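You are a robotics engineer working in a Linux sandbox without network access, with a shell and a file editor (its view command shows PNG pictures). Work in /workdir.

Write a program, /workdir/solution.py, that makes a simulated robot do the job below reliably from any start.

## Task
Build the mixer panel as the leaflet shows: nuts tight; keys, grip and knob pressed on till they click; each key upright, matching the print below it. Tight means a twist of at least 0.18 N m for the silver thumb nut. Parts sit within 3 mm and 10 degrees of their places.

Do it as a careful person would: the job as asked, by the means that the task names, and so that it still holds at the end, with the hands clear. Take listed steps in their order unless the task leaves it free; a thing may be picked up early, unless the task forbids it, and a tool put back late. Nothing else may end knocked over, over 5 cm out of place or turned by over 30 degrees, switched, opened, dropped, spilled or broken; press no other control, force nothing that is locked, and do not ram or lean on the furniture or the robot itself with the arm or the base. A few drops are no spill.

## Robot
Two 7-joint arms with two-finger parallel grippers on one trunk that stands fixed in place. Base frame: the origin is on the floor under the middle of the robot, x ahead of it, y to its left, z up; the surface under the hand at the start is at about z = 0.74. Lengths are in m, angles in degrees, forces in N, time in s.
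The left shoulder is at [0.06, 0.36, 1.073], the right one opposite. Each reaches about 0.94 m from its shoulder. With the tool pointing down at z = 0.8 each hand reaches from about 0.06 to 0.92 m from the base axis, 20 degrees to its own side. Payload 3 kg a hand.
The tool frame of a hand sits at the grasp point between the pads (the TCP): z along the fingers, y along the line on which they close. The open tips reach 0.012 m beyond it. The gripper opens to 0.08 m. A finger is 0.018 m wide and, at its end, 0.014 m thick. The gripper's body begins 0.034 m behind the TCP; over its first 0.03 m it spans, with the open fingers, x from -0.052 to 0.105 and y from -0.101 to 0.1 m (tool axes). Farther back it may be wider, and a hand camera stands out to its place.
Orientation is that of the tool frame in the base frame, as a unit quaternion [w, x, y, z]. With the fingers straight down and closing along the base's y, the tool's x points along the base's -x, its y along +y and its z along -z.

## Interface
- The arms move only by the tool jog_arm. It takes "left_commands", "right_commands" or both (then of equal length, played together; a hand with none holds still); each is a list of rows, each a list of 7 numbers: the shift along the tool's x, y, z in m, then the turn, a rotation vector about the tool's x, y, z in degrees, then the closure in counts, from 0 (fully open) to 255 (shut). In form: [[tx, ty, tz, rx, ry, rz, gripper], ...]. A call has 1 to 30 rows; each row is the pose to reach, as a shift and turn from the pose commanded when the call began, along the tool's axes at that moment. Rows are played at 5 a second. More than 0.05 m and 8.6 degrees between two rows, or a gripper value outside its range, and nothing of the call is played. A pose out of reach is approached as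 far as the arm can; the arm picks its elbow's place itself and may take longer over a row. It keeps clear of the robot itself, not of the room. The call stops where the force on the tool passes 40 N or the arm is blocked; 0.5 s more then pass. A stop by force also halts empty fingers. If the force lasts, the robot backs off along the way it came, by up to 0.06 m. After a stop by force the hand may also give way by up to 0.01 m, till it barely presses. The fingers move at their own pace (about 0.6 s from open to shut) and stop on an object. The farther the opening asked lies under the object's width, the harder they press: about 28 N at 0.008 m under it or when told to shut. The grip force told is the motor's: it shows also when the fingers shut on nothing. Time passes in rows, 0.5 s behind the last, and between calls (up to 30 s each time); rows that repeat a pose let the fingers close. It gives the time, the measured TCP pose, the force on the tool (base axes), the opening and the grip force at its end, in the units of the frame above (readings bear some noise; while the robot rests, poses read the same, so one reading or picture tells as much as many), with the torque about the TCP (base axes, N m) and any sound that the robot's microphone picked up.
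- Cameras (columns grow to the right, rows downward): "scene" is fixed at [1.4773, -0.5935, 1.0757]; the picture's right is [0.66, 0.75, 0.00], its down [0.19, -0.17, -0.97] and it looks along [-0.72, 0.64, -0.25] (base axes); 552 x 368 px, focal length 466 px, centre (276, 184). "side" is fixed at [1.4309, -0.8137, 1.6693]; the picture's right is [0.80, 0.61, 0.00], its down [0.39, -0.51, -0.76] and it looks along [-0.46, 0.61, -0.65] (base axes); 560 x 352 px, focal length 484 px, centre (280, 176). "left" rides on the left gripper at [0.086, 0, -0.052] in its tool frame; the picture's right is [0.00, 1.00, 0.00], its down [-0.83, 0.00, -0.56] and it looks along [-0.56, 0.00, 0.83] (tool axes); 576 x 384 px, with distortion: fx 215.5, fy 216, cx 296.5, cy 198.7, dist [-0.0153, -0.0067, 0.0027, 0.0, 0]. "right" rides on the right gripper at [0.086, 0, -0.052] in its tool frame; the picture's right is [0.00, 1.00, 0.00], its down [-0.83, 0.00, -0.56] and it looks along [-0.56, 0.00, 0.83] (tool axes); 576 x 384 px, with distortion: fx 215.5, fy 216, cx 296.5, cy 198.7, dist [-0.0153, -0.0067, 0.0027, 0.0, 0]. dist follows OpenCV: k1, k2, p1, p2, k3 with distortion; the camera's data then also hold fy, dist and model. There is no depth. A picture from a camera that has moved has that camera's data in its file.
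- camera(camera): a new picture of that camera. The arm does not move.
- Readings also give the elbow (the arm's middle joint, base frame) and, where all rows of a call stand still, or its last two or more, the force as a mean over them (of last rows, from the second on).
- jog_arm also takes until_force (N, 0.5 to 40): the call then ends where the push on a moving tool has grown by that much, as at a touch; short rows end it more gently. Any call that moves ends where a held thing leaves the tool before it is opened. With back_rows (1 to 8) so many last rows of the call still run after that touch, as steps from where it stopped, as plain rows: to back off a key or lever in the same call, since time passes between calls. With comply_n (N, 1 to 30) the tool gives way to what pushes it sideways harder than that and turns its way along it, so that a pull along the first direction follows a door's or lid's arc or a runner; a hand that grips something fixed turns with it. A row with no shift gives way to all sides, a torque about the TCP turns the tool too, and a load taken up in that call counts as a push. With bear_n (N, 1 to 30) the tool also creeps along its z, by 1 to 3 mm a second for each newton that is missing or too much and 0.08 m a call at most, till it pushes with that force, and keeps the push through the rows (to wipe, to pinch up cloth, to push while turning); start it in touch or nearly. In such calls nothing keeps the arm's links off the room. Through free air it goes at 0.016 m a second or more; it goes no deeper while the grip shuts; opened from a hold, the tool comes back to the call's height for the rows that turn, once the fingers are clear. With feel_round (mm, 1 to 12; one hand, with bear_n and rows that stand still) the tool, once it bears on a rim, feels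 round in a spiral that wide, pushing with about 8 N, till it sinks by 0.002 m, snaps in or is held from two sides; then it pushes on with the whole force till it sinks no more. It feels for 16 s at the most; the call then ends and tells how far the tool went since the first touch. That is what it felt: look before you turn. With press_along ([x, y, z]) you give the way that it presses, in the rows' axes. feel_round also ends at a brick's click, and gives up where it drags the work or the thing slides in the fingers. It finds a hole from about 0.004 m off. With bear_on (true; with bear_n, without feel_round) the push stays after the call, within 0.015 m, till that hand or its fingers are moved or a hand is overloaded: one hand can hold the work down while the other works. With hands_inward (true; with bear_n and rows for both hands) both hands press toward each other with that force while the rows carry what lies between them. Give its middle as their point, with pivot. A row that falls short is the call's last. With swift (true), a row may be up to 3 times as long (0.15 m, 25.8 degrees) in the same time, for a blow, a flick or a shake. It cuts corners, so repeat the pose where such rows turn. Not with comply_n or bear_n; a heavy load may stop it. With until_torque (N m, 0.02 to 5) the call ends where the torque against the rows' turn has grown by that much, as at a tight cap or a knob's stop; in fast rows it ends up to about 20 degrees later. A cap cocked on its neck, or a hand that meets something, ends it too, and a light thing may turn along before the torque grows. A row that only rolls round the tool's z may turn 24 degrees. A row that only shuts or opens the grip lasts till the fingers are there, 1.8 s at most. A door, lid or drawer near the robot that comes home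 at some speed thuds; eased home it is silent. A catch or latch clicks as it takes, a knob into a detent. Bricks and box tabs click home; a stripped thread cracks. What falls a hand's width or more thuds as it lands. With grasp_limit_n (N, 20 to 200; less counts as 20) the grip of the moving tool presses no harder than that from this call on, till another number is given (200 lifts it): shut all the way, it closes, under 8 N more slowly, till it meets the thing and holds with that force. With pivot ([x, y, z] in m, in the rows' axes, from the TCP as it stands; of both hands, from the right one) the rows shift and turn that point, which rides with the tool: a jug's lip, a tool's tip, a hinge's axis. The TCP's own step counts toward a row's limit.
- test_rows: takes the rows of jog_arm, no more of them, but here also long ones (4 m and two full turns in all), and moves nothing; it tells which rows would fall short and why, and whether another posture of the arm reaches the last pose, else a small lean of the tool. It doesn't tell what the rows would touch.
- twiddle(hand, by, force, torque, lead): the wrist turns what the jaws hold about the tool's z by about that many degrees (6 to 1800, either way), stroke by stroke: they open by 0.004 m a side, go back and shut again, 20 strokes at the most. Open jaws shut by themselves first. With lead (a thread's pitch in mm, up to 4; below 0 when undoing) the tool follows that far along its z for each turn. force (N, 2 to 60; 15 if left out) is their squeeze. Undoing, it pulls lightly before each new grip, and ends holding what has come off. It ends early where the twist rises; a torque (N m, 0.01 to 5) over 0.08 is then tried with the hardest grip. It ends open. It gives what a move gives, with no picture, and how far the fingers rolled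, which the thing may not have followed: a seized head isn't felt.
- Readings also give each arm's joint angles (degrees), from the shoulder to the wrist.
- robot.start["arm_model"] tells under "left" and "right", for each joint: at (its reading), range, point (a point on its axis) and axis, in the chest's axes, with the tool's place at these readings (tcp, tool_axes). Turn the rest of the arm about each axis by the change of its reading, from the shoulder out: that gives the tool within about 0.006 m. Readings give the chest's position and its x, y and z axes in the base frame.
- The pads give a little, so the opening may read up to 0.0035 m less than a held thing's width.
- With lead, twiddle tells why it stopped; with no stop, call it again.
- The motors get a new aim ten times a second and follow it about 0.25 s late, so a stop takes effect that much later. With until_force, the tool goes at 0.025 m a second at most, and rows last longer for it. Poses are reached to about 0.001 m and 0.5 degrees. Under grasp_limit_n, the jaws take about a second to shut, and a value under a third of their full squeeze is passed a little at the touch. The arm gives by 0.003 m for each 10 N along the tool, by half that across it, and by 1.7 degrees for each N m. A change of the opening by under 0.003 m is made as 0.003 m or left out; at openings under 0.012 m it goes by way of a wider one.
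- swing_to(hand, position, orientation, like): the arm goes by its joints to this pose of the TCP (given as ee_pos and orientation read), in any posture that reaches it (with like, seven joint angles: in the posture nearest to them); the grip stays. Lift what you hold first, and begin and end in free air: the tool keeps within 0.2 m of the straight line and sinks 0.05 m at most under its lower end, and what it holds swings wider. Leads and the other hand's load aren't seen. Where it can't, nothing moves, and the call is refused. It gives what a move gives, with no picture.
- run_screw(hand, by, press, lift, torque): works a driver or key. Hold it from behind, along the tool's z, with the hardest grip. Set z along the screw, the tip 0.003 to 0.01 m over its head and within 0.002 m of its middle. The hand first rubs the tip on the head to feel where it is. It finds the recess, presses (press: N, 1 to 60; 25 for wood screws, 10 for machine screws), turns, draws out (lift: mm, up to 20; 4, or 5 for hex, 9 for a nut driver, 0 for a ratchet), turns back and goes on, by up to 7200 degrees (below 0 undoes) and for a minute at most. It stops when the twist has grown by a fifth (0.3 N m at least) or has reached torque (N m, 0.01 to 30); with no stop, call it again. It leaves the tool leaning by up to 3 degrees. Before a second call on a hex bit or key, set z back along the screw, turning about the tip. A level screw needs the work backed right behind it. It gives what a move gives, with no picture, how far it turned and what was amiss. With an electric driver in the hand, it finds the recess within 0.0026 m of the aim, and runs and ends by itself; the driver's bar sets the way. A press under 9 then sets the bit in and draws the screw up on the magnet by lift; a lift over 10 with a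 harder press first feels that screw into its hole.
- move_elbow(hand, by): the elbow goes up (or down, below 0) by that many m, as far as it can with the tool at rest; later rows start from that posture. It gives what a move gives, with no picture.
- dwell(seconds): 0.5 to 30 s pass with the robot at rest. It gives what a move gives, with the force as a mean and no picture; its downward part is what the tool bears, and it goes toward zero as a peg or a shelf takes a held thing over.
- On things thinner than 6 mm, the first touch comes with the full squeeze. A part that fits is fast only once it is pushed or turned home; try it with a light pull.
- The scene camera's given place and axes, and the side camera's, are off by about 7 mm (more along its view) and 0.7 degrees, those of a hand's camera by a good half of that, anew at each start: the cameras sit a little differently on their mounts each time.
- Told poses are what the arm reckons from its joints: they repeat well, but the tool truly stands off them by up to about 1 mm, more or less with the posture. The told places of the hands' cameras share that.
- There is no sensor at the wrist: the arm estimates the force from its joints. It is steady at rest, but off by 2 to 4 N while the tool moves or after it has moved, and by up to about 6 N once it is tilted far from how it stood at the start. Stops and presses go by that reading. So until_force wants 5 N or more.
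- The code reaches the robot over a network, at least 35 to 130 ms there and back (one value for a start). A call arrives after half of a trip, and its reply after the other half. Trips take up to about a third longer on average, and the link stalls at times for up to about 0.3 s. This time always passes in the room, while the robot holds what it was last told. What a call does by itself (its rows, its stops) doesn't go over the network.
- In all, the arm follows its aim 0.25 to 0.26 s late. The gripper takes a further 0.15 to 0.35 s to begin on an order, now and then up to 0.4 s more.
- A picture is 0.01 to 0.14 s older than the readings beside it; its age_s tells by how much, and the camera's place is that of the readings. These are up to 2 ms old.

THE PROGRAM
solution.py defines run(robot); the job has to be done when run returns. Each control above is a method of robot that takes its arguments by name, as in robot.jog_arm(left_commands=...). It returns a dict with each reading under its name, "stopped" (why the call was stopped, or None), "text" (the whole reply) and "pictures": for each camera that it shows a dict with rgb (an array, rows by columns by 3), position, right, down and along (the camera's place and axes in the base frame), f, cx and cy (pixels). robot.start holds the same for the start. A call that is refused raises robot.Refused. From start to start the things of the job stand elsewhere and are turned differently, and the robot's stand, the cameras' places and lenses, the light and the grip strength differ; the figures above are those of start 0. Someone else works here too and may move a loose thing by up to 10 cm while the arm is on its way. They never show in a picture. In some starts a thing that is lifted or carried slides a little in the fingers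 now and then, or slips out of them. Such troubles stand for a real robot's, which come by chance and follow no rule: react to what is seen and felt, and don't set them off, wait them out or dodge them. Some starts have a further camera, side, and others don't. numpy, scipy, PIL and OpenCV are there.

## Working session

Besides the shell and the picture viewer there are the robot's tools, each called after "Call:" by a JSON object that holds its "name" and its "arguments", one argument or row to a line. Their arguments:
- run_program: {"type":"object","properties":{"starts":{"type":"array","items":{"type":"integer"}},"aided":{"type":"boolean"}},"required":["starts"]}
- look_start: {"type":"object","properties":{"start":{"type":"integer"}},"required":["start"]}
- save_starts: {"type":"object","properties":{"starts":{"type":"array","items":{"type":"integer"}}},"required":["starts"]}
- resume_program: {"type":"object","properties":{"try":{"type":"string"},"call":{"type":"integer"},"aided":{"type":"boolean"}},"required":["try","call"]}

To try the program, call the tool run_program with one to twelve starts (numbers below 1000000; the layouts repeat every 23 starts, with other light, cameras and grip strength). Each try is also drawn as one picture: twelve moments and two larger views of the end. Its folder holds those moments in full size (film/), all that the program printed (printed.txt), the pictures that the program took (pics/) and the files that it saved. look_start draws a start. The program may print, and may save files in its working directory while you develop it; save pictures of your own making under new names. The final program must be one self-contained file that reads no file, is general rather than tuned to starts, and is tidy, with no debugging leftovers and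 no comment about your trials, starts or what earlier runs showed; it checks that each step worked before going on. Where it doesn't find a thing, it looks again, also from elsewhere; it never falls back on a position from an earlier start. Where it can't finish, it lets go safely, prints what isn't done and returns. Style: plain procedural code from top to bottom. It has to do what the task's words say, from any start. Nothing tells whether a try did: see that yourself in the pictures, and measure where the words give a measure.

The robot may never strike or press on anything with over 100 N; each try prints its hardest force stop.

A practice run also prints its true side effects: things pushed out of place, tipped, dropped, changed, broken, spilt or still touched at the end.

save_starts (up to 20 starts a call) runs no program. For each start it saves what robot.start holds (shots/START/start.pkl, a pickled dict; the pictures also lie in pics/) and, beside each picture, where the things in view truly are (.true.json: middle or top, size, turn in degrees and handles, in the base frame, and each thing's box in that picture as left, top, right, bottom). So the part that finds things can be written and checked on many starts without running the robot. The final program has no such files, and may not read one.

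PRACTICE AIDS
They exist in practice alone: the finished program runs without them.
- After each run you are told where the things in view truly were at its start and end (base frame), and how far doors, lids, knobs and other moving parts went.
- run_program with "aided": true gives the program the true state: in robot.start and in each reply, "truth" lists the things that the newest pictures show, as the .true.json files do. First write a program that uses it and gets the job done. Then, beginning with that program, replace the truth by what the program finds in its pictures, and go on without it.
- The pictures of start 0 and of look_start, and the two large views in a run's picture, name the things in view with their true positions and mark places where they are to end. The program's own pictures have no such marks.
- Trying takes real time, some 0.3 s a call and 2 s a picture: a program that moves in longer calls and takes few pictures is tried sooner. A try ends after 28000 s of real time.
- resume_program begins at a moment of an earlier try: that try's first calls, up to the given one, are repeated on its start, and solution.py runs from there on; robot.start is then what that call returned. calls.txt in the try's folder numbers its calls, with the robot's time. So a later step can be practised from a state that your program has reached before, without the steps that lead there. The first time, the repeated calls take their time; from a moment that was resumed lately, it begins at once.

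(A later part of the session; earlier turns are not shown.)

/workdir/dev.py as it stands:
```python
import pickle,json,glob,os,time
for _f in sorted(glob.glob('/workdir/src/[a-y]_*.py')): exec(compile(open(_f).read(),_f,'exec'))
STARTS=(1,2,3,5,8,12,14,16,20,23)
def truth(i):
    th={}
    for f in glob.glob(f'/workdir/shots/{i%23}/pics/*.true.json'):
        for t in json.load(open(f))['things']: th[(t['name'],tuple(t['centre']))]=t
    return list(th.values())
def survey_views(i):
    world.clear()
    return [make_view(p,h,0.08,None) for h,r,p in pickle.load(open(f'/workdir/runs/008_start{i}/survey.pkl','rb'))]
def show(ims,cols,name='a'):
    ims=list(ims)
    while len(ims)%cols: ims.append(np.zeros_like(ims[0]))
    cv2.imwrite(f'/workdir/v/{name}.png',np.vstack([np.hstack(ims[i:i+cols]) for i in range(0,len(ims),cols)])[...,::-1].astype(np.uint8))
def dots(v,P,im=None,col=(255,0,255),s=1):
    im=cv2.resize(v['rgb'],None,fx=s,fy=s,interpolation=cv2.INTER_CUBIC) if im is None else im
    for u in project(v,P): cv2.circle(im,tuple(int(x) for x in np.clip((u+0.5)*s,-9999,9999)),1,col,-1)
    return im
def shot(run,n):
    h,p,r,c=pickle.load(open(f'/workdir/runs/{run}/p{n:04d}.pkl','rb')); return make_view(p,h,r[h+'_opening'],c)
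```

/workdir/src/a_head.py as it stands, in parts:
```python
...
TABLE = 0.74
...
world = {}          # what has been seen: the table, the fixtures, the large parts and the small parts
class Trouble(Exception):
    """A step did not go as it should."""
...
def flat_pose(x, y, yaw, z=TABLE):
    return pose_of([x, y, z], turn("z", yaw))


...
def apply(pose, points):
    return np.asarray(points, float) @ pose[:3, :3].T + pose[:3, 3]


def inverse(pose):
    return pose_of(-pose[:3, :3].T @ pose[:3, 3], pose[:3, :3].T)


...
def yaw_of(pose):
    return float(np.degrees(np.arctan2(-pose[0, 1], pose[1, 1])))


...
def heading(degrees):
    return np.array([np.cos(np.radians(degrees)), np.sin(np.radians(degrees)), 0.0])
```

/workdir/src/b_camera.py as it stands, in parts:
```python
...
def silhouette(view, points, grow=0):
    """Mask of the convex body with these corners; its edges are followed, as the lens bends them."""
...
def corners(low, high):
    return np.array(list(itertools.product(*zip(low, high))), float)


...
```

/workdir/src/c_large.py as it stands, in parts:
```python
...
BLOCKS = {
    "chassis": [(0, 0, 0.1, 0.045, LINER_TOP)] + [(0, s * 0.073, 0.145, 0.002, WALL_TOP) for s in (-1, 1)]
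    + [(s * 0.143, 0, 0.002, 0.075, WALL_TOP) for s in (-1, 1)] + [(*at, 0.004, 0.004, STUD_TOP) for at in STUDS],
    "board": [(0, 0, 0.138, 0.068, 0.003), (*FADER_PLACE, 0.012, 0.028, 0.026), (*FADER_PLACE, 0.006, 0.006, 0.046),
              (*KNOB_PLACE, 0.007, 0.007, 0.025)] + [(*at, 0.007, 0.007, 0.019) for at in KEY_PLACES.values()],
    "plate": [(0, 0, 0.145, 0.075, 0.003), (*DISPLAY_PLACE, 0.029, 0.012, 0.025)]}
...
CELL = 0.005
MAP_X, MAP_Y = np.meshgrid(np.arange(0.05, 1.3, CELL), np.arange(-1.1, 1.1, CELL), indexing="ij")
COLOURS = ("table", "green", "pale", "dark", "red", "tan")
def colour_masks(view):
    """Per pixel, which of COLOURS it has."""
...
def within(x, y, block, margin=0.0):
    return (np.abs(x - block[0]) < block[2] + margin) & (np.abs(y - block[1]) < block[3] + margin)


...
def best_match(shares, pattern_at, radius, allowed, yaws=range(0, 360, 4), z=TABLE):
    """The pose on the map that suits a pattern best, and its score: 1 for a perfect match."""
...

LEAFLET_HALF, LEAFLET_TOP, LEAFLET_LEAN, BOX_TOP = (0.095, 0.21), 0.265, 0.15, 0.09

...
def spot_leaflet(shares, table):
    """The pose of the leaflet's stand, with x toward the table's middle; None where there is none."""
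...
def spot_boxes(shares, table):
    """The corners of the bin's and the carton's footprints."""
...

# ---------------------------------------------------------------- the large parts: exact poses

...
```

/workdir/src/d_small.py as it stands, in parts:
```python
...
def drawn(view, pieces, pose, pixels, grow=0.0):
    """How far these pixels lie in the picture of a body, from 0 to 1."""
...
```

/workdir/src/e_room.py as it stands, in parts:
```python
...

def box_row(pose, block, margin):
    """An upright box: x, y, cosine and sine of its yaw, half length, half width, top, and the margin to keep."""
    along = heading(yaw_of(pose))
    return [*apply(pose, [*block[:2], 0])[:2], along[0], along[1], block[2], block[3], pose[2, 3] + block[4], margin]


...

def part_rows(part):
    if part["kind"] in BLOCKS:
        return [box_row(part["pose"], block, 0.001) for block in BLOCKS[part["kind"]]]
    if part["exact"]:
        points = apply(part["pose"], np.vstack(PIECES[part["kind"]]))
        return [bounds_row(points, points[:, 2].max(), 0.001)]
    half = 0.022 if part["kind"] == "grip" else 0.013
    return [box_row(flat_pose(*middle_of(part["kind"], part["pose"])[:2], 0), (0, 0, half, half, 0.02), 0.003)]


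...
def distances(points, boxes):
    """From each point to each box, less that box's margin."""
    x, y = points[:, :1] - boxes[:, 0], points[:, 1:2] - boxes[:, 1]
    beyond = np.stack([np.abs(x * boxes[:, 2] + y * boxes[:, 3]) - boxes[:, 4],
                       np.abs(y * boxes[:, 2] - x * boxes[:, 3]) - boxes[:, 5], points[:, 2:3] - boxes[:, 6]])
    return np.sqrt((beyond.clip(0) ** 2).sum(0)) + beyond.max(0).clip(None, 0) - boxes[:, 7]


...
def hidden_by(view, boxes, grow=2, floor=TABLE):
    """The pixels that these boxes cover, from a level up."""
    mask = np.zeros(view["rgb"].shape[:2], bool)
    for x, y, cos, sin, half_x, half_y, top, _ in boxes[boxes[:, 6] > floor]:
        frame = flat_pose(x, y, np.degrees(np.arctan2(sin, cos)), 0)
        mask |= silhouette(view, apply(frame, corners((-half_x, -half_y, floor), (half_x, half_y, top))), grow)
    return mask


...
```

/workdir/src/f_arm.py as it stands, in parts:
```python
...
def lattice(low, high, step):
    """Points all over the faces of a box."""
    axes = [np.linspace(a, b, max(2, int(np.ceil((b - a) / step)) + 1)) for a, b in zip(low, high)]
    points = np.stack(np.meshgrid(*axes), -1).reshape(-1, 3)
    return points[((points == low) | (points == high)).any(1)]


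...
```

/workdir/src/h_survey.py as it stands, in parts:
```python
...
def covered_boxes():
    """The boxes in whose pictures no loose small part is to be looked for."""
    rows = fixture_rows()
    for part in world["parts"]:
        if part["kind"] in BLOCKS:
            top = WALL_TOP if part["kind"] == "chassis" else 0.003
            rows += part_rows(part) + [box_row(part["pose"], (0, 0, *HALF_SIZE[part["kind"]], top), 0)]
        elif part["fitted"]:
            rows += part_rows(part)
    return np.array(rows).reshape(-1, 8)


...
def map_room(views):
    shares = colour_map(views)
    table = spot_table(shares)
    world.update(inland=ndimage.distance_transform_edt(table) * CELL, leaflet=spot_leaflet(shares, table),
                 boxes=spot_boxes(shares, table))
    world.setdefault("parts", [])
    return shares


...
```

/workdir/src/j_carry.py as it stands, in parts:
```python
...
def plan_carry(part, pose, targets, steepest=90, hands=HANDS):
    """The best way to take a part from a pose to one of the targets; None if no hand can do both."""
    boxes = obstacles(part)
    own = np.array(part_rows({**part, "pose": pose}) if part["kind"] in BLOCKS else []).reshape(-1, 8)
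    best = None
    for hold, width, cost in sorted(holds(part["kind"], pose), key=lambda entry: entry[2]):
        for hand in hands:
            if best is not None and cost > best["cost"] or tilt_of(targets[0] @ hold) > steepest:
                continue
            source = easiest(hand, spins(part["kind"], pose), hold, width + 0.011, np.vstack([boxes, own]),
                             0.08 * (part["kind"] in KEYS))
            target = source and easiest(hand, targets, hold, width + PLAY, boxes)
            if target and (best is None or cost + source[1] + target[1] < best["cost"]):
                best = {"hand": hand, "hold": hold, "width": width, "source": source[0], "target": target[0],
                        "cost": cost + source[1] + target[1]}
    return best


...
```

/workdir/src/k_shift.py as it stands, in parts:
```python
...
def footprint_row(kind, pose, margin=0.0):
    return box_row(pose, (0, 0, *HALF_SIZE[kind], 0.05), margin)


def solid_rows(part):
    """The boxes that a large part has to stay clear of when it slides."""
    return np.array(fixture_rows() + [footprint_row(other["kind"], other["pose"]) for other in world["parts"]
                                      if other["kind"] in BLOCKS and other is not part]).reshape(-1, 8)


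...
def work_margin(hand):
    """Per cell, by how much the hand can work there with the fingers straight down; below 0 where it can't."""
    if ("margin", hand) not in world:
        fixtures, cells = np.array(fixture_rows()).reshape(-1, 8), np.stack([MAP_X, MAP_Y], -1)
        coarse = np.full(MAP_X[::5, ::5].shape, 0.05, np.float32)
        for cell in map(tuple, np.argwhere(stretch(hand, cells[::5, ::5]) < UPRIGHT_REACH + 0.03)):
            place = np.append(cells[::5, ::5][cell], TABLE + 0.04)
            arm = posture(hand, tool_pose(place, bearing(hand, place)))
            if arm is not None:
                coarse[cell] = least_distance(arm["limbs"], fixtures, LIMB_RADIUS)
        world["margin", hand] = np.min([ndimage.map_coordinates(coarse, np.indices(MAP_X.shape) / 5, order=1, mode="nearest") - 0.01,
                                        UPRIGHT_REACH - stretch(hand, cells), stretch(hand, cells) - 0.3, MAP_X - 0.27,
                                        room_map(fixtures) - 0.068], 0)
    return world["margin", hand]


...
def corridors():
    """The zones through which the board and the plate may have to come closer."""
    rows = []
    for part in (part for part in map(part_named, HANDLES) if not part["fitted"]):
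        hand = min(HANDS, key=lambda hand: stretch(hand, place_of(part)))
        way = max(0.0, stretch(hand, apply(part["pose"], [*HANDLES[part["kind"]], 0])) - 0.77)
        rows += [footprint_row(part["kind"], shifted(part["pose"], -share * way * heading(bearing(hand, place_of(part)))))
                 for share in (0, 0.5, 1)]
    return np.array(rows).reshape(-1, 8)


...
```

```bash
cd /workdir && cat t1.py && python3 - <<'E'
from dev import *
for i in (1,2,8):
    for t in truth(i):
        if any(w in t['name'] for w in ('leaflet','bin','carton','stand','box')): print(i,{k:v for k,v in t.items() if k not in('box',)})
E
python3 t6.py
```

```text
from dev import *
import sys
K={'silver thumb nut':'nut','red key cap':'red','green key cap':'green','white key cap':'white','panel chassis':'chassis','circuit board':'board','face plate':'plate'}
def setup(i):
    V=survey_views(i)[:4]; map_room(V); world['parts']=[]
    for t in truth(i):
        k=K[t['name']]; world['parts'].append(dict(kind=k,name=k,pose=flat_pose(*t['centre'][:2],t['yaw']),exact=True,fitted=False))
    for h in HANDS: robot_state[h]=dict(aim=resting_pose(h))
if __name__=='__main__':
  for i in STARTS:
    setup(i); c=part_named('chassis'); t0=time.time()
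    try: S=plan_strokes(c,[])
    except Trouble as e: print(i,e); continue
    z=np.array([footprint_row('chassis',p,0.018) for s in S for p in s[2]]).reshape(-1,8)
    print(i,round(time.time()-t0,1),np.round(c['pose'][:2,3],2),round(yaw_of(c['pose'])),[(int(m),len(p)-1,stud_grip(c,s,p) is not None) for m,s,p in S],S and (np.round(S[-1][2][-1][:2,3],2),round(yaw_of(S[-1][2][-1])),len(in_the_way(z))))
1 red [ 0.325 -0.246  0.09   0.124] (array([ 3.32e-01, -2.58e-01,  8.82e+01,  7.70e-02,  1.15e-01,  8.50e-02]), 5, np.float64(0.004)) (array([ 3.32e-01, -2.58e-01,  8.82e+01,  7.70e-02,  1.15e-01,  8.50e-02]), 4, np.float64(0.004))
1 tan [0.3   0.675 0.138 0.083] (array([3.1900e-01, 6.3100e-01, 8.1798e+01, 1.0000e-01, 5.9000e-02,
       8.2000e-02]), 2, np.float64(0.0)) (array([3.1900e-01, 6.3100e-01, 8.1798e+01, 1.0000e-01, 5.9000e-02,
       8.2000e-02]), 2, np.float64(0.0))
2 red [ 0.43  -0.485  0.1    0.12 ] (array([ 4.120e-01, -4.620e-01,  8.832e+01,  7.400e-02,  1.360e-01,
        8.300e-02]), 4, np.float64(0.003)) (array([ 4.3800e-01, -4.6300e-01,  8.8169e+01,  7.6000e-02,  1.1200e-01,
        8.0000e-02]), 2, np.float64(0.0))
2 tan [0.409 0.451 0.123 0.073] (array([4.1600e-01, 4.2800e-01, 8.2825e+01, 1.0100e-01, 5.9000e-02,
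       8.2000e-02]), 4, np.float64(0.008)) (array([4.1800e-01, 4.2600e-01, 8.2839e+01, 9.9000e-02, 5.9000e-02,
       8.8000e-02]), 2, np.float64(0.001))
3 red [ 0.425 -0.542  0.104  0.123] (array([ 4.3000e-01, -5.1300e-01,  8.8818e+01,  7.4000e-02,  1.1500e-01,
        8.1000e-02]), 4, np.float64(0.005)) (array([ 4.3500e-01, -5.1400e-01,  8.8097e+01,  7.7000e-02,  1.1200e-01,
        7.7000e-02]), 2, np.float64(0.001))
3 tan [0.411 0.391 0.122 0.072] (array([4.2000e-01, 3.7800e-01, 8.3209e+01, 1.0000e-01, 5.9000e-02,
       8.3000e-02]), 5, np.float64(0.002)) (array([4.2100e-01, 3.7700e-01, 8.2604e+01, 1.0000e-01, 6.0000e-02,
       8.4000e-02]), 3, np.float64(0.001))
5 red [ 0.43  -0.428  0.092  0.12 ] (array([ 4.2700e-01, -4.1000e-01,  8.8006e+01,  7.6000e-02,  1.2200e-01,
        7.5000e-02]), 6, np.float64(0.004)) (array([ 4.2500e-01, -4.1000e-01,  8.8365e+01,  7.7000e-02,  1.2400e-01,
        7.5000e-02]), 4, np.float64(0.005))
5 tan [0.41  0.513 0.127 0.073] (array([4.1800e-01, 4.8500e-01, 8.3088e+01, 1.0000e-01, 6.0000e-02,
       8.0000e-02]), 4, np.float64(0.007)) (array([4.1900e-01, 4.8200e-01, 8.3002e+01, 9.9000e-02, 5.9000e-02,
       8.6000e-02]), 2, np.float64(0.001))
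8 red [0.92  0.352 0.115 0.112] (array([ 1.465,  0.298, -2.067,  0.665,  0.078,  0.065]), 10, np.float64(0.02)) (array([ 2.2  ,  0.268, -2.212,  1.403,  0.078,  0.072]), 4, np.float64(0.015))
8 tan [ 0.952 -0.64   0.082  0.15 ] (array([ 0.937, -0.592, -3.819,  0.059,  0.106,  0.088]), 6, np.float64(0.009)) (array([ 1.086, -0.611, -8.492,  0.214,  0.102,  0.307]), 3, np.float64(0.021))
12 red [ 0.479 -0.372  0.093  0.121] (array([ 4.8700e-01, -3.6300e-01,  8.7726e+01,  7.5000e-02,  1.1100e-01,
        8.5000e-02]), 6, np.float64(0.006)) (array([ 4.8700e-01, -3.6200e-01,  8.7893e+01,  7.5000e-02,  1.1100e-01,
        8.8000e-02]), 4, np.float64(0.006))
12 tan [0.461 0.563 0.131 0.067] (array([4.6900e-01, 5.3300e-01, 8.3087e+01, 1.0000e-01, 6.0000e-02,
       7.7000e-02]), 4, np.float64(0.003)) (array([4.7000e-01, 5.2700e-01, 8.2849e+01, 9.7000e-02, 6.0000e-02,
       8.4000e-02]), 2, np.float64(0.0))
14 red [0.968 0.262 0.117 0.087] (array([ 0.965,  0.261, -0.916,  0.114,  0.076,  0.083]), 9, np.float64(0.019)) (array([ 0.96 ,  0.26 , -1.453,  0.111,  0.075,  0.089]), 4, np.float64(0.008))
14 tan [ 0.987 -0.692  0.079  0.161] (array([ 0.984, -0.639,  3.265,  0.06 ,  0.105,  0.622]), 5, np.float64(0.024)) (array([ 1.489, -0.694, -6.882,  0.57 ,  0.102,  0.332]), 2, np.float64(0.002))
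16 red [ 0.477 -0.432  0.095  0.121] (array([ 4.8600e-01, -4.1400e-01,  8.7723e+01,  7.4000e-02,  1.1000e-01,
        8.6000e-02]), 6, np.float64(0.008)) (array([ 4.8600e-01, -4.1400e-01,  8.8238e+01,  7.6000e-02,  1.1100e-01,
        8.3000e-02]), 4, np.float64(0.003))
16 tan [0.463 0.504 0.126 0.068] (array([4.680e-01, 4.780e-01, 8.315e+01, 1.000e-01, 6.000e-02, 7.800e-02]), 4, np.float64(0.001)) (array([4.6800e-01, 4.7400e-01, 8.2451e+01, 9.8000e-02, 6.0000e-02,
       8.6000e-02]), 2, np.float64(0.0))
20 red [ 0.429 -0.308  0.094  0.123] (array([ 4.3900e-01, -3.1000e-01,  8.7532e+01,  7.5000e-02,  1.1000e-01,
        8.5000e-02]), 6, np.float64(0.011)) (array([ 4.4200e-01, -3.0900e-01,  8.8168e+01,  7.6000e-02,  1.1000e-01,
        9.2000e-02]), 4, np.float64(0.011))
20 tan [0.41  0.615 0.137 0.072] (array([4.2100e-01, 5.7400e-01, 8.2935e+01, 9.9000e-02, 5.9000e-02,
       8.1000e-02]), 3, np.float64(0.001)) (array([4.2200e-01, 5.7200e-01, 8.2978e+01, 9.7000e-02, 6.0000e-02,
       8.5000e-02]), 2, np.float64(0.0))
23 red [ 0.43  -0.372  0.092  0.12 ] (array([ 4.4000e-01, -3.6500e-01,  8.7867e+01,  7.7000e-02,  1.1200e-01,
        7.2000e-02]), 6, np.float64(0.004)) (array([ 4.4000e-01, -3.6400e-01,  8.8433e+01,  7.7000e-02,  1.1100e-01,
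        7.6000e-02]), 4, np.float64(0.005))
23 tan [0.407 0.567 0.133 0.073] (array([4.1600e-01, 5.3100e-01, 8.2945e+01, 9.9000e-02, 5.9000e-02,
       8.4000e-02]), 4, np.float64(0.001)) (array([4.1700e-01, 5.3000e-01, 8.2946e+01, 9.9000e-02, 5.9000e-02,
       8.6000e-02]), 2, np.float64(0.001))
```

View /workdir/start0/pics/000_side.png

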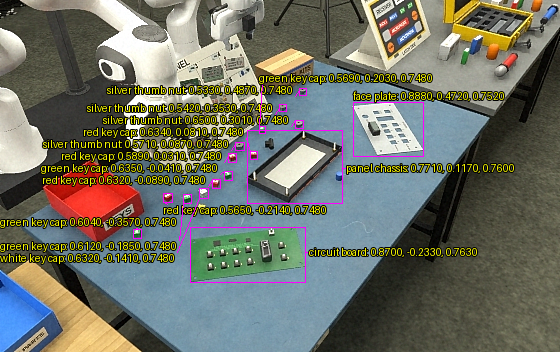

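```bash
cd /workdir && cat > t6.py <<'E'
from dev import *
def block(hx,hy,top): return np.array([[x*hx,y*hy,z*top] for x in np.linspace(-1,1,4) for y in np.linspace(-1,1,4) for z in (0,1)])
def wedge(foot=.097,half=.208,tx=-.05,tz=.26,back=-.095): return np.array([[x,y*half,z] for x,z in ((foot,0),(tx,tz),(back,0),((foot+tx)/2,tz/2)) for y in np.linspace(-1,1,5)])
def gather(views,k,body,pose):
    data=[]
    for v in views:
        m=cv2.GaussianBlur(colour_masks(v)[...,[k,0]],(0,0),1); near=silhouette(v,apply(pose,body),22)&(v['free']>0)
        if ((apply(pose,body)-v['camera'][:3,3])@v['camera'][:3,2]).min()<.03: continue
        r,c=np.nonzero((near&(m.sum(-1)>.6))[::2,::2]); r*=2; c*=2
        if len(r)>50: data.append((v,np.c_[c,r].astype(float),m[r,c,0]/m[r,c].sum(-1)))
    return data
for i in STARTS:
    V=survey_views(i); map_room(V[:4]); L=world['leaflet']
    data=gather(V,2,wedge(),L)
    f=lambda q:np.concatenate([drawn(v,[wedge(*np.r_[.097,q[3:]])],L@flat_pose(*q[:3],0),px)-y for v,px,y in data]+[(q[3:]-[.208,-.05,.26,-.095])*100])
    r=least_squares(f,[0,0,0,.208,-.05,.26,-.095],x_scale=[.01,.01,3,.01,.01,.01,.01],max_nfev=30)
    print(i,L[:2,3].round(3),round(yaw_of(L)),r.x.round(3),len(data),np.mean(r.fun**2).round(3))
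    if i in (1,8,16):
        show([dots(v,apply(L@flat_pose(*r.x[:3],0),lattice((.097,-.208,0),(.097,.208,0),.01).tolist()+[[.097-.147*s,y,.26*s] for s in np.linspace(0,1,20) for y in (-.208,.208)])) for v in V[:12]],3,f'leaf{i}')
E
python3 t6.py
```

```text
1 [0.33  0.235] 2 [-0.002 -0.002 -0.442  0.209 -0.038  0.263 -0.083] 4 0.023
2 [0.425 0.045] 2 [-0.003  0.002 -0.98   0.213 -0.05   0.277 -0.084] 4 0.012
3 [ 0.435 -0.045] -2 [ 3.000e-03  1.000e-03  2.127e+00  2.130e-01 -5.300e-02  2.820e-01
 -7.800e-02] 4 0.022
5 [0.445 0.115] 2 [-0.001 -0.002 -0.821  0.214 -0.053  0.269 -0.086] 4 0.011
8 [ 0.925 -0.22 ] 180 [-0.006 -0.035  0.467  0.223 -0.044  0.262 -0.082] 12 0.021
12 [0.475 0.11 ] -2 [ 2.000e-03 -1.000e-03  1.675e+00  2.130e-01 -5.200e-02  2.810e-01
 -1.000e-01] 4 0.013
14 [ 0.965 -0.23 ] 180 [-0.01  -0.02   0.208  0.21  -0.024  0.269 -0.081] 12 0.018
16 [0.48 0.07] 4 [ 0.004 -0.001  0.093  0.212 -0.051  0.275 -0.1  ] 4 0.005
20 [0.435 0.16 ] -2 [ 0.    -0.008  2.883  0.205 -0.042  0.301 -0.093] 4 0.016
23 [0.435 0.095] -2 [-3.000e-03 -1.000e-03  1.362e+00  2.150e-01 -5.800e-02  2.630e-01
 -8.100e-02] 4 0.019
```

View /workdir/v/leaf16.png

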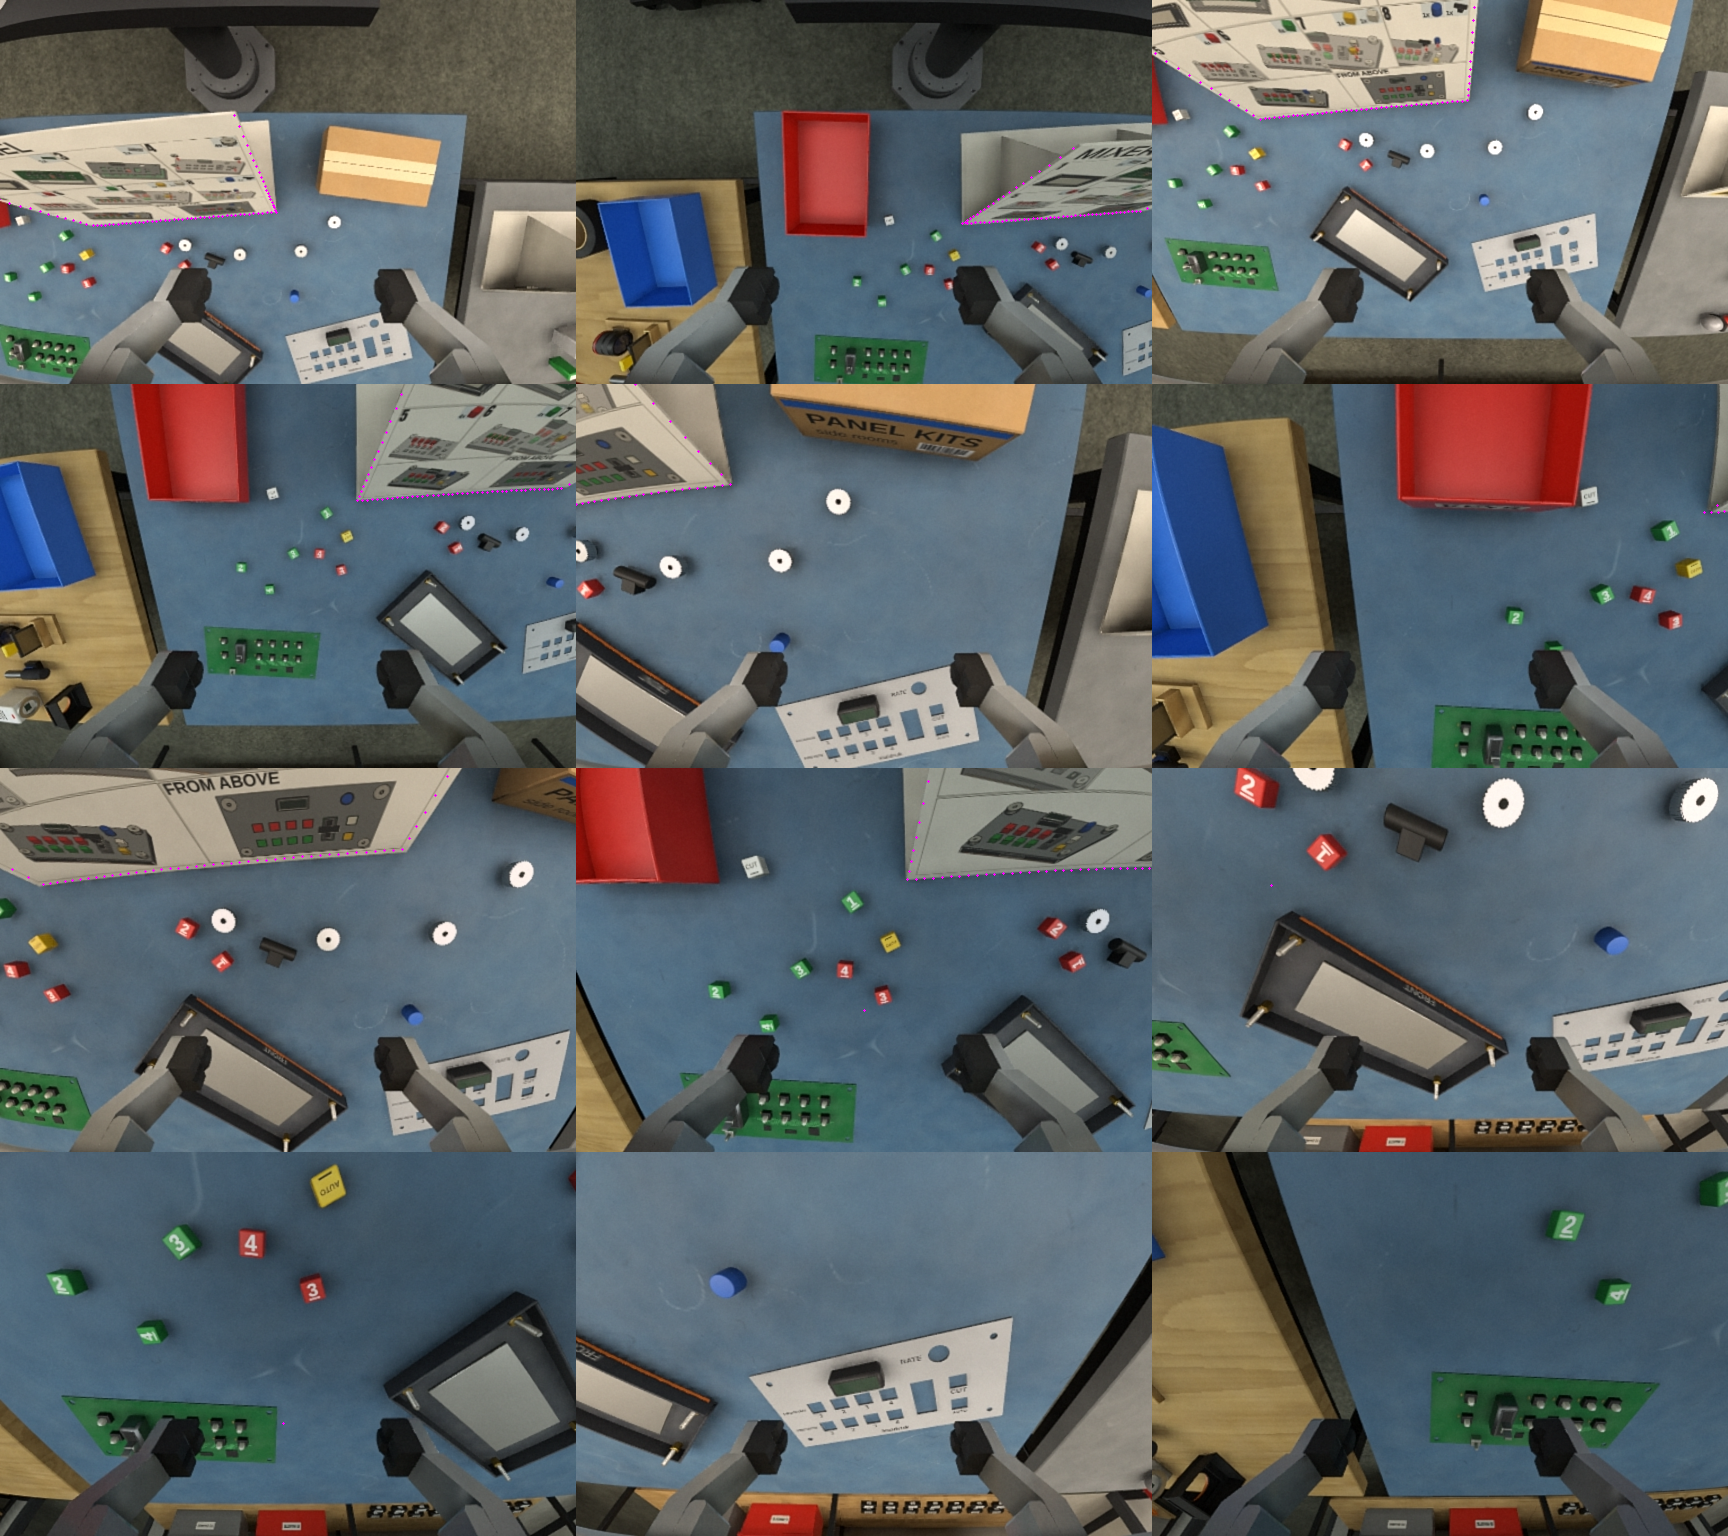

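```bash
cd /workdir && python3 - <<'E'
import re
def sub(path, old, new, count=1):
    s=open(path).read(); assert old in s, (path, old[:60]); open(path,'w').write(s.replace(old,new) if count==0 else s.replace(old,new,count))
s=open('src/c_large.py').read()
a=s.index('LEAFLET_HALF, LEAFLET_TOP'); b=s.index('# ---------------------------------------------------------------- the large parts: exact poses')
s=s[:a]+'''# Per colour: half length, half width, height, and by how much the front leans back for each m of height.
FIXTURES = {"pale": (0.096, 0.21, 0.265, 0.555), "red": (0.111, 0.076, 0.086, 0.0), "tan": (0.1, 0.06, 0.084, 0.0)}


def spot_table(shares):
    """The cells of the table's top."""
    labels, count = ndimage.label(ndimage.binary_opening(shares["bare"] > 0.6, iterations=2))
    if not count:
        raise Trouble("the table is not in sight")
    cells = np.argwhere(labels == 1 + np.argmax(np.bincount(labels.ravel())[1:]))
    top = np.zeros(MAP_X.shape, np.uint8)
    box = cv2.boxPoints(cv2.minAreaRect(cells[:, ::-1].astype(np.float32)))
    return cv2.fillConvexPoly(top, box.round().astype(np.int32), 1) > 0


def solid(half_x, half_y, top, lean, floor=0.0):
    """Points on the edges of a box whose front leans back."""
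    return np.array([[-half_x + share * (2 * half_x - lean * z), y, z] for share in np.linspace(0, 1, 3)
                     for y in np.linspace(-half_y, half_y, 4) for z in np.linspace(floor, top, 3)])


def fit_fixture(views, colour, guesses):
    """The pose near one of the guesses at which a fixture covers its colour, and not the table's, in the pictures."""
    body, samples = solid(*FIXTURES[colour]), []
    for view in views:
        points = np.vstack([apply(guess, body) for guess in guesses])
        if ((points - view["camera"][:3, 3]) @ view["camera"][:3, 2]).min() > 0.02:
            masks = cv2.GaussianBlur(colour_masks(view)[..., [COLOURS.index(colour), 0]], (0, 0), 1)
            rows, columns = np.nonzero((silhouette(view, points, 22) & (view["free"] > 0) & (masks.sum(-1) > 0.6))[::3, ::3])
            pair = masks[3 * rows, 3 * columns]
            samples.append((view, 3.0 * np.c_[columns, rows], pair[:, 0] / pair.sum(1)))

    def misses(values, guess):
        return np.concatenate([drawn(view, [body], guess @ flat_pose(*values, 0), pixels) - seen
                               for view, pixels, seen in samples] + [values / [0.03, 0.03, 10]])
    fits = [(least_squares(misses, np.zeros(3), x_scale=[0.01, 0.01, 3], max_nfev=30, args=(guess,)), guess) for guess in guesses]
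    fit, guess = min(fits, key=lambda entry: entry[0].cost)
    return guess @ flat_pose(*fit.x, 0)


def spot_fixtures(views, shares, table):
    """The leaflet's stand, the bin and the carton, each as its colour and its pose."""
    def footprint(x, y):
        body = within(x, y, (0, 0, *FIXTURES["pale"][:2]))
        return [("pale", 0.5 * body), ("bare", 2.0 * within(x, y, (0, 0, *FIXTURES["pale"][:2]), 0.015) - 4.0 * body)]
    pose, score = best_match(shares, footprint, 0.26, table, range(-90, 90, 2))
    facing = apply(inverse(pose), [MAP_X[table].mean(), MAP_Y[table].mean(), TABLE])[0] > 0
    guesses = [("pale", [pose @ flat_pose(0, 0, 0 if facing else 180, 0)])] if score > 0.4 else []
    for colour in ("red", "tan"):
        covered = ndimage.binary_closing(shares[colour] > 0.3, iterations=6) & (shares["bare"] < 0.3) & table
        labels, count = ndimage.label(ndimage.binary_opening(covered, iterations=4))
        for cells in (labels == n + 1 for n in range(count)):
            if cells.sum() * CELL ** 2 > 0.006:
                (x, y), _, yaw = cv2.minAreaRect(np.c_[MAP_X[cells], MAP_Y[cells]].astype(np.float32))
                guesses.append((colour, [flat_pose(x, y, yaw), flat_pose(x, y, yaw + 90)]))
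    return [(colour, fit_fixture(views, colour, poses)) for colour, poses in guesses]


'''+s[b:]
open('src/c_large.py','w').write(s)
s=open('src/e_room.py').read()
a=s.index('def box_row'); b=s.index('def part_rows')
s=s[:a]+'''def box_row(pose, block, margin, lean=0.0):
    """A box: x, y, cosine and sine of its yaw, half length, half width, top, the margin to keep, its front's lean."""
    along = heading(yaw_of(pose))
    return [*apply(pose, [*block[:2], 0])[:2], along[0], along[1], block[2], block[3], pose[2, 3] + block[4], margin, lean]


def bounds_row(points, top, margin):
    (x, y), (length, width), yaw = cv2.minAreaRect(np.asarray(points, np.float32)[:, :2] * 1000)
    return [x / 1000, y / 1000, *heading(yaw)[:2], length / 2000, width / 2000, top, margin, 0.0]


def boxes_of(*lists):
    return np.array([row for rows in lists for row in rows]).reshape(-1, 9)


def fixture_rows():
    return [box_row(pose, (0, 0, *FIXTURES[colour][:3]), 0.005, FIXTURES[colour][3]) for colour, pose in world.get("fixtures", [])]


'''+s[b:]
open('src/e_room.py','w').write(s)
sub('src/e_room.py','''    rows = fixture_rows()
    for part in world.get("parts", []):
        if not part.get("held") and not any(part is other for other in ignored):
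            rows += part_rows(part)
    return np.array(rows).reshape(-1, 8)
''','''    return boxes_of(fixture_rows(), *(part_rows(part) for part in world.get("parts", [])
                                      if not part.get("held") and not any(part is other for other in ignored)))
''')
sub('src/e_room.py','''    beyond = np.stack([np.abs(x * boxes[:, 2] + y * boxes[:, 3]) - boxes[:, 4],
''','''    ahead, setback = x * boxes[:, 2] + y * boxes[:, 3], boxes[:, 8] * (np.minimum(points[:, 2:3], boxes[:, 6]) - TABLE)
    beyond = np.stack([np.maximum((ahead + setback - boxes[:, 4]) / np.hypot(1, boxes[:, 8]), -ahead - boxes[:, 4]),
''')
sub('src/e_room.py','''    for x, y, cos, sin, half_x, half_y, top, _ in boxes[boxes[:, 6] > floor]:
        frame = flat_pose(x, y, np.degrees(np.arctan2(sin, cos)), 0)
        mask |= silhouette(view, apply(frame, corners((-half_x, -half_y, floor), (half_x, half_y, top))), grow)
''','''    for x, y, cos, sin, half_x, half_y, top, _, lean in boxes[boxes[:, 6] > floor]:
        frame = flat_pose(x, y, np.degrees(np.arctan2(sin, cos)))
        mask |= silhouette(view, apply(frame, solid(half_x, half_y, top - TABLE, lean, floor - TABLE)), grow)
''')
sub('src/h_survey.py','''leaflet=spot_leaflet(shares, table),
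                 boxes=spot_boxes(shares, table))''','''fixtures=spot_fixtures(views, shares, table), margins={})''')
sub('src/h_survey.py','return np.array(rows).reshape(-1, 8)','return boxes_of(rows)')
sub('src/k_shift.py','''    return np.array(fixture_rows() + [footprint_row(other["kind"], other["pose"]) for other in world["parts"]
                                      if other["kind"] in BLOCKS and other is not part]).reshape(-1, 8)''','''    return boxes_of(fixture_rows(), [footprint_row(other["kind"], other["pose"]) for other in world["parts"]
                                     if other["kind"] in BLOCKS and other is not part])''')
sub('src/k_shift.py','np.array(fixture_rows()).reshape(-1, 8)','boxes_of(fixture_rows())')
sub('src/k_shift.py','return np.array(rows).reshape(-1, 8)','return boxes_of(rows)')
sub('src/k_shift.py','if ("margin", hand) not in world:','if hand not in world["margins"]:')
sub('src/k_shift.py','world["margin", hand]','world["margins"][hand]',0)
sub('src/j_carry.py','''np.array(part_rows({**part, "pose": pose}) if part["kind"] in BLOCKS else []).reshape(-1, 8)''','''boxes_of(part_rows({**part, "pose": pose}) if part["kind"] in BLOCKS else [])''')
E
grep -n "reshape(-1, 8)" src/*.py
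cat > t6.py <<'E'
from dev import *
ims=[]
for i in STARTS:
    V=survey_views(i); t0=time.time(); map_room(V[:4])
    print(i,[(c,p[:2,3].round(3).tolist(),round(yaw_of(p),1)) for c,p in world['fixtures']],round(time.time()-t0,1))
    if i in (1,8,14,20):
        for v in V[:4]:
            im=v['rgb'].copy(); m=hidden_by(v,boxes_of(fixture_rows()),0); im[m^ndimage.binary_erosion(m)]=(255,0,255); ims.append(cv2.resize(im,None,fx=.75,fy=.75,interpolation=cv2.INTER_AREA))
show(ims,4,'fix')
E
python3 t6.py
```

```text
1 [('pale', [0.33, 0.233], 1.9), ('red', [0.337, -0.258], 178.3), ('tan', [0.32, 0.63], 82.2)] 1.3
2 [('pale', [0.424, 0.047], 1.3), ('red', [0.437, -0.461], -1.3), ('tan', [0.418, 0.427], 83.0)] 1.3
3 [('pale', [0.44, -0.045], 0.2), ('red', [0.435, -0.512], 178.6), ('tan', [0.421, 0.377], 83.1)] 1.4
5 [('pale', [0.445, 0.114], 1.5), ('red', [0.436, -0.409], 179.4), ('tan', [0.419, 0.483], 82.9)] 1.4
8 [('pale', [0.928, -0.2], -179.7), ('red', [0.911, 0.314], -3.7), ('tan', [0.934, -0.591], 83.0)] 1.4
12 [('pale', [0.48, 0.11], 0.3), ('red', [0.488, -0.362], 178.0), ('tan', [0.469, 0.527], 83.1)] 1.6
14 [('pale', [0.97, -0.214], -179.8), ('red', [0.96, 0.26], 177.9), ('tan', [0.977, -0.633], 90.4)] 1.5
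16 [('pale', [0.485, 0.07], 4.6), ('red', [0.486, -0.413], 178.3), ('tan', [0.468, 0.475], 82.4)] 1.5
20 [('pale', [0.436, 0.151], 1.6), ('red', [0.441, -0.31], 177.7), ('tan', [0.422, 0.572], 83.2)] 1.6
23 [('pale', [0.434, 0.095], -0.5), ('red', [0.439, -0.363], 179.1), ('tan', [0.416, 0.531], 83.2)] 1.5
```

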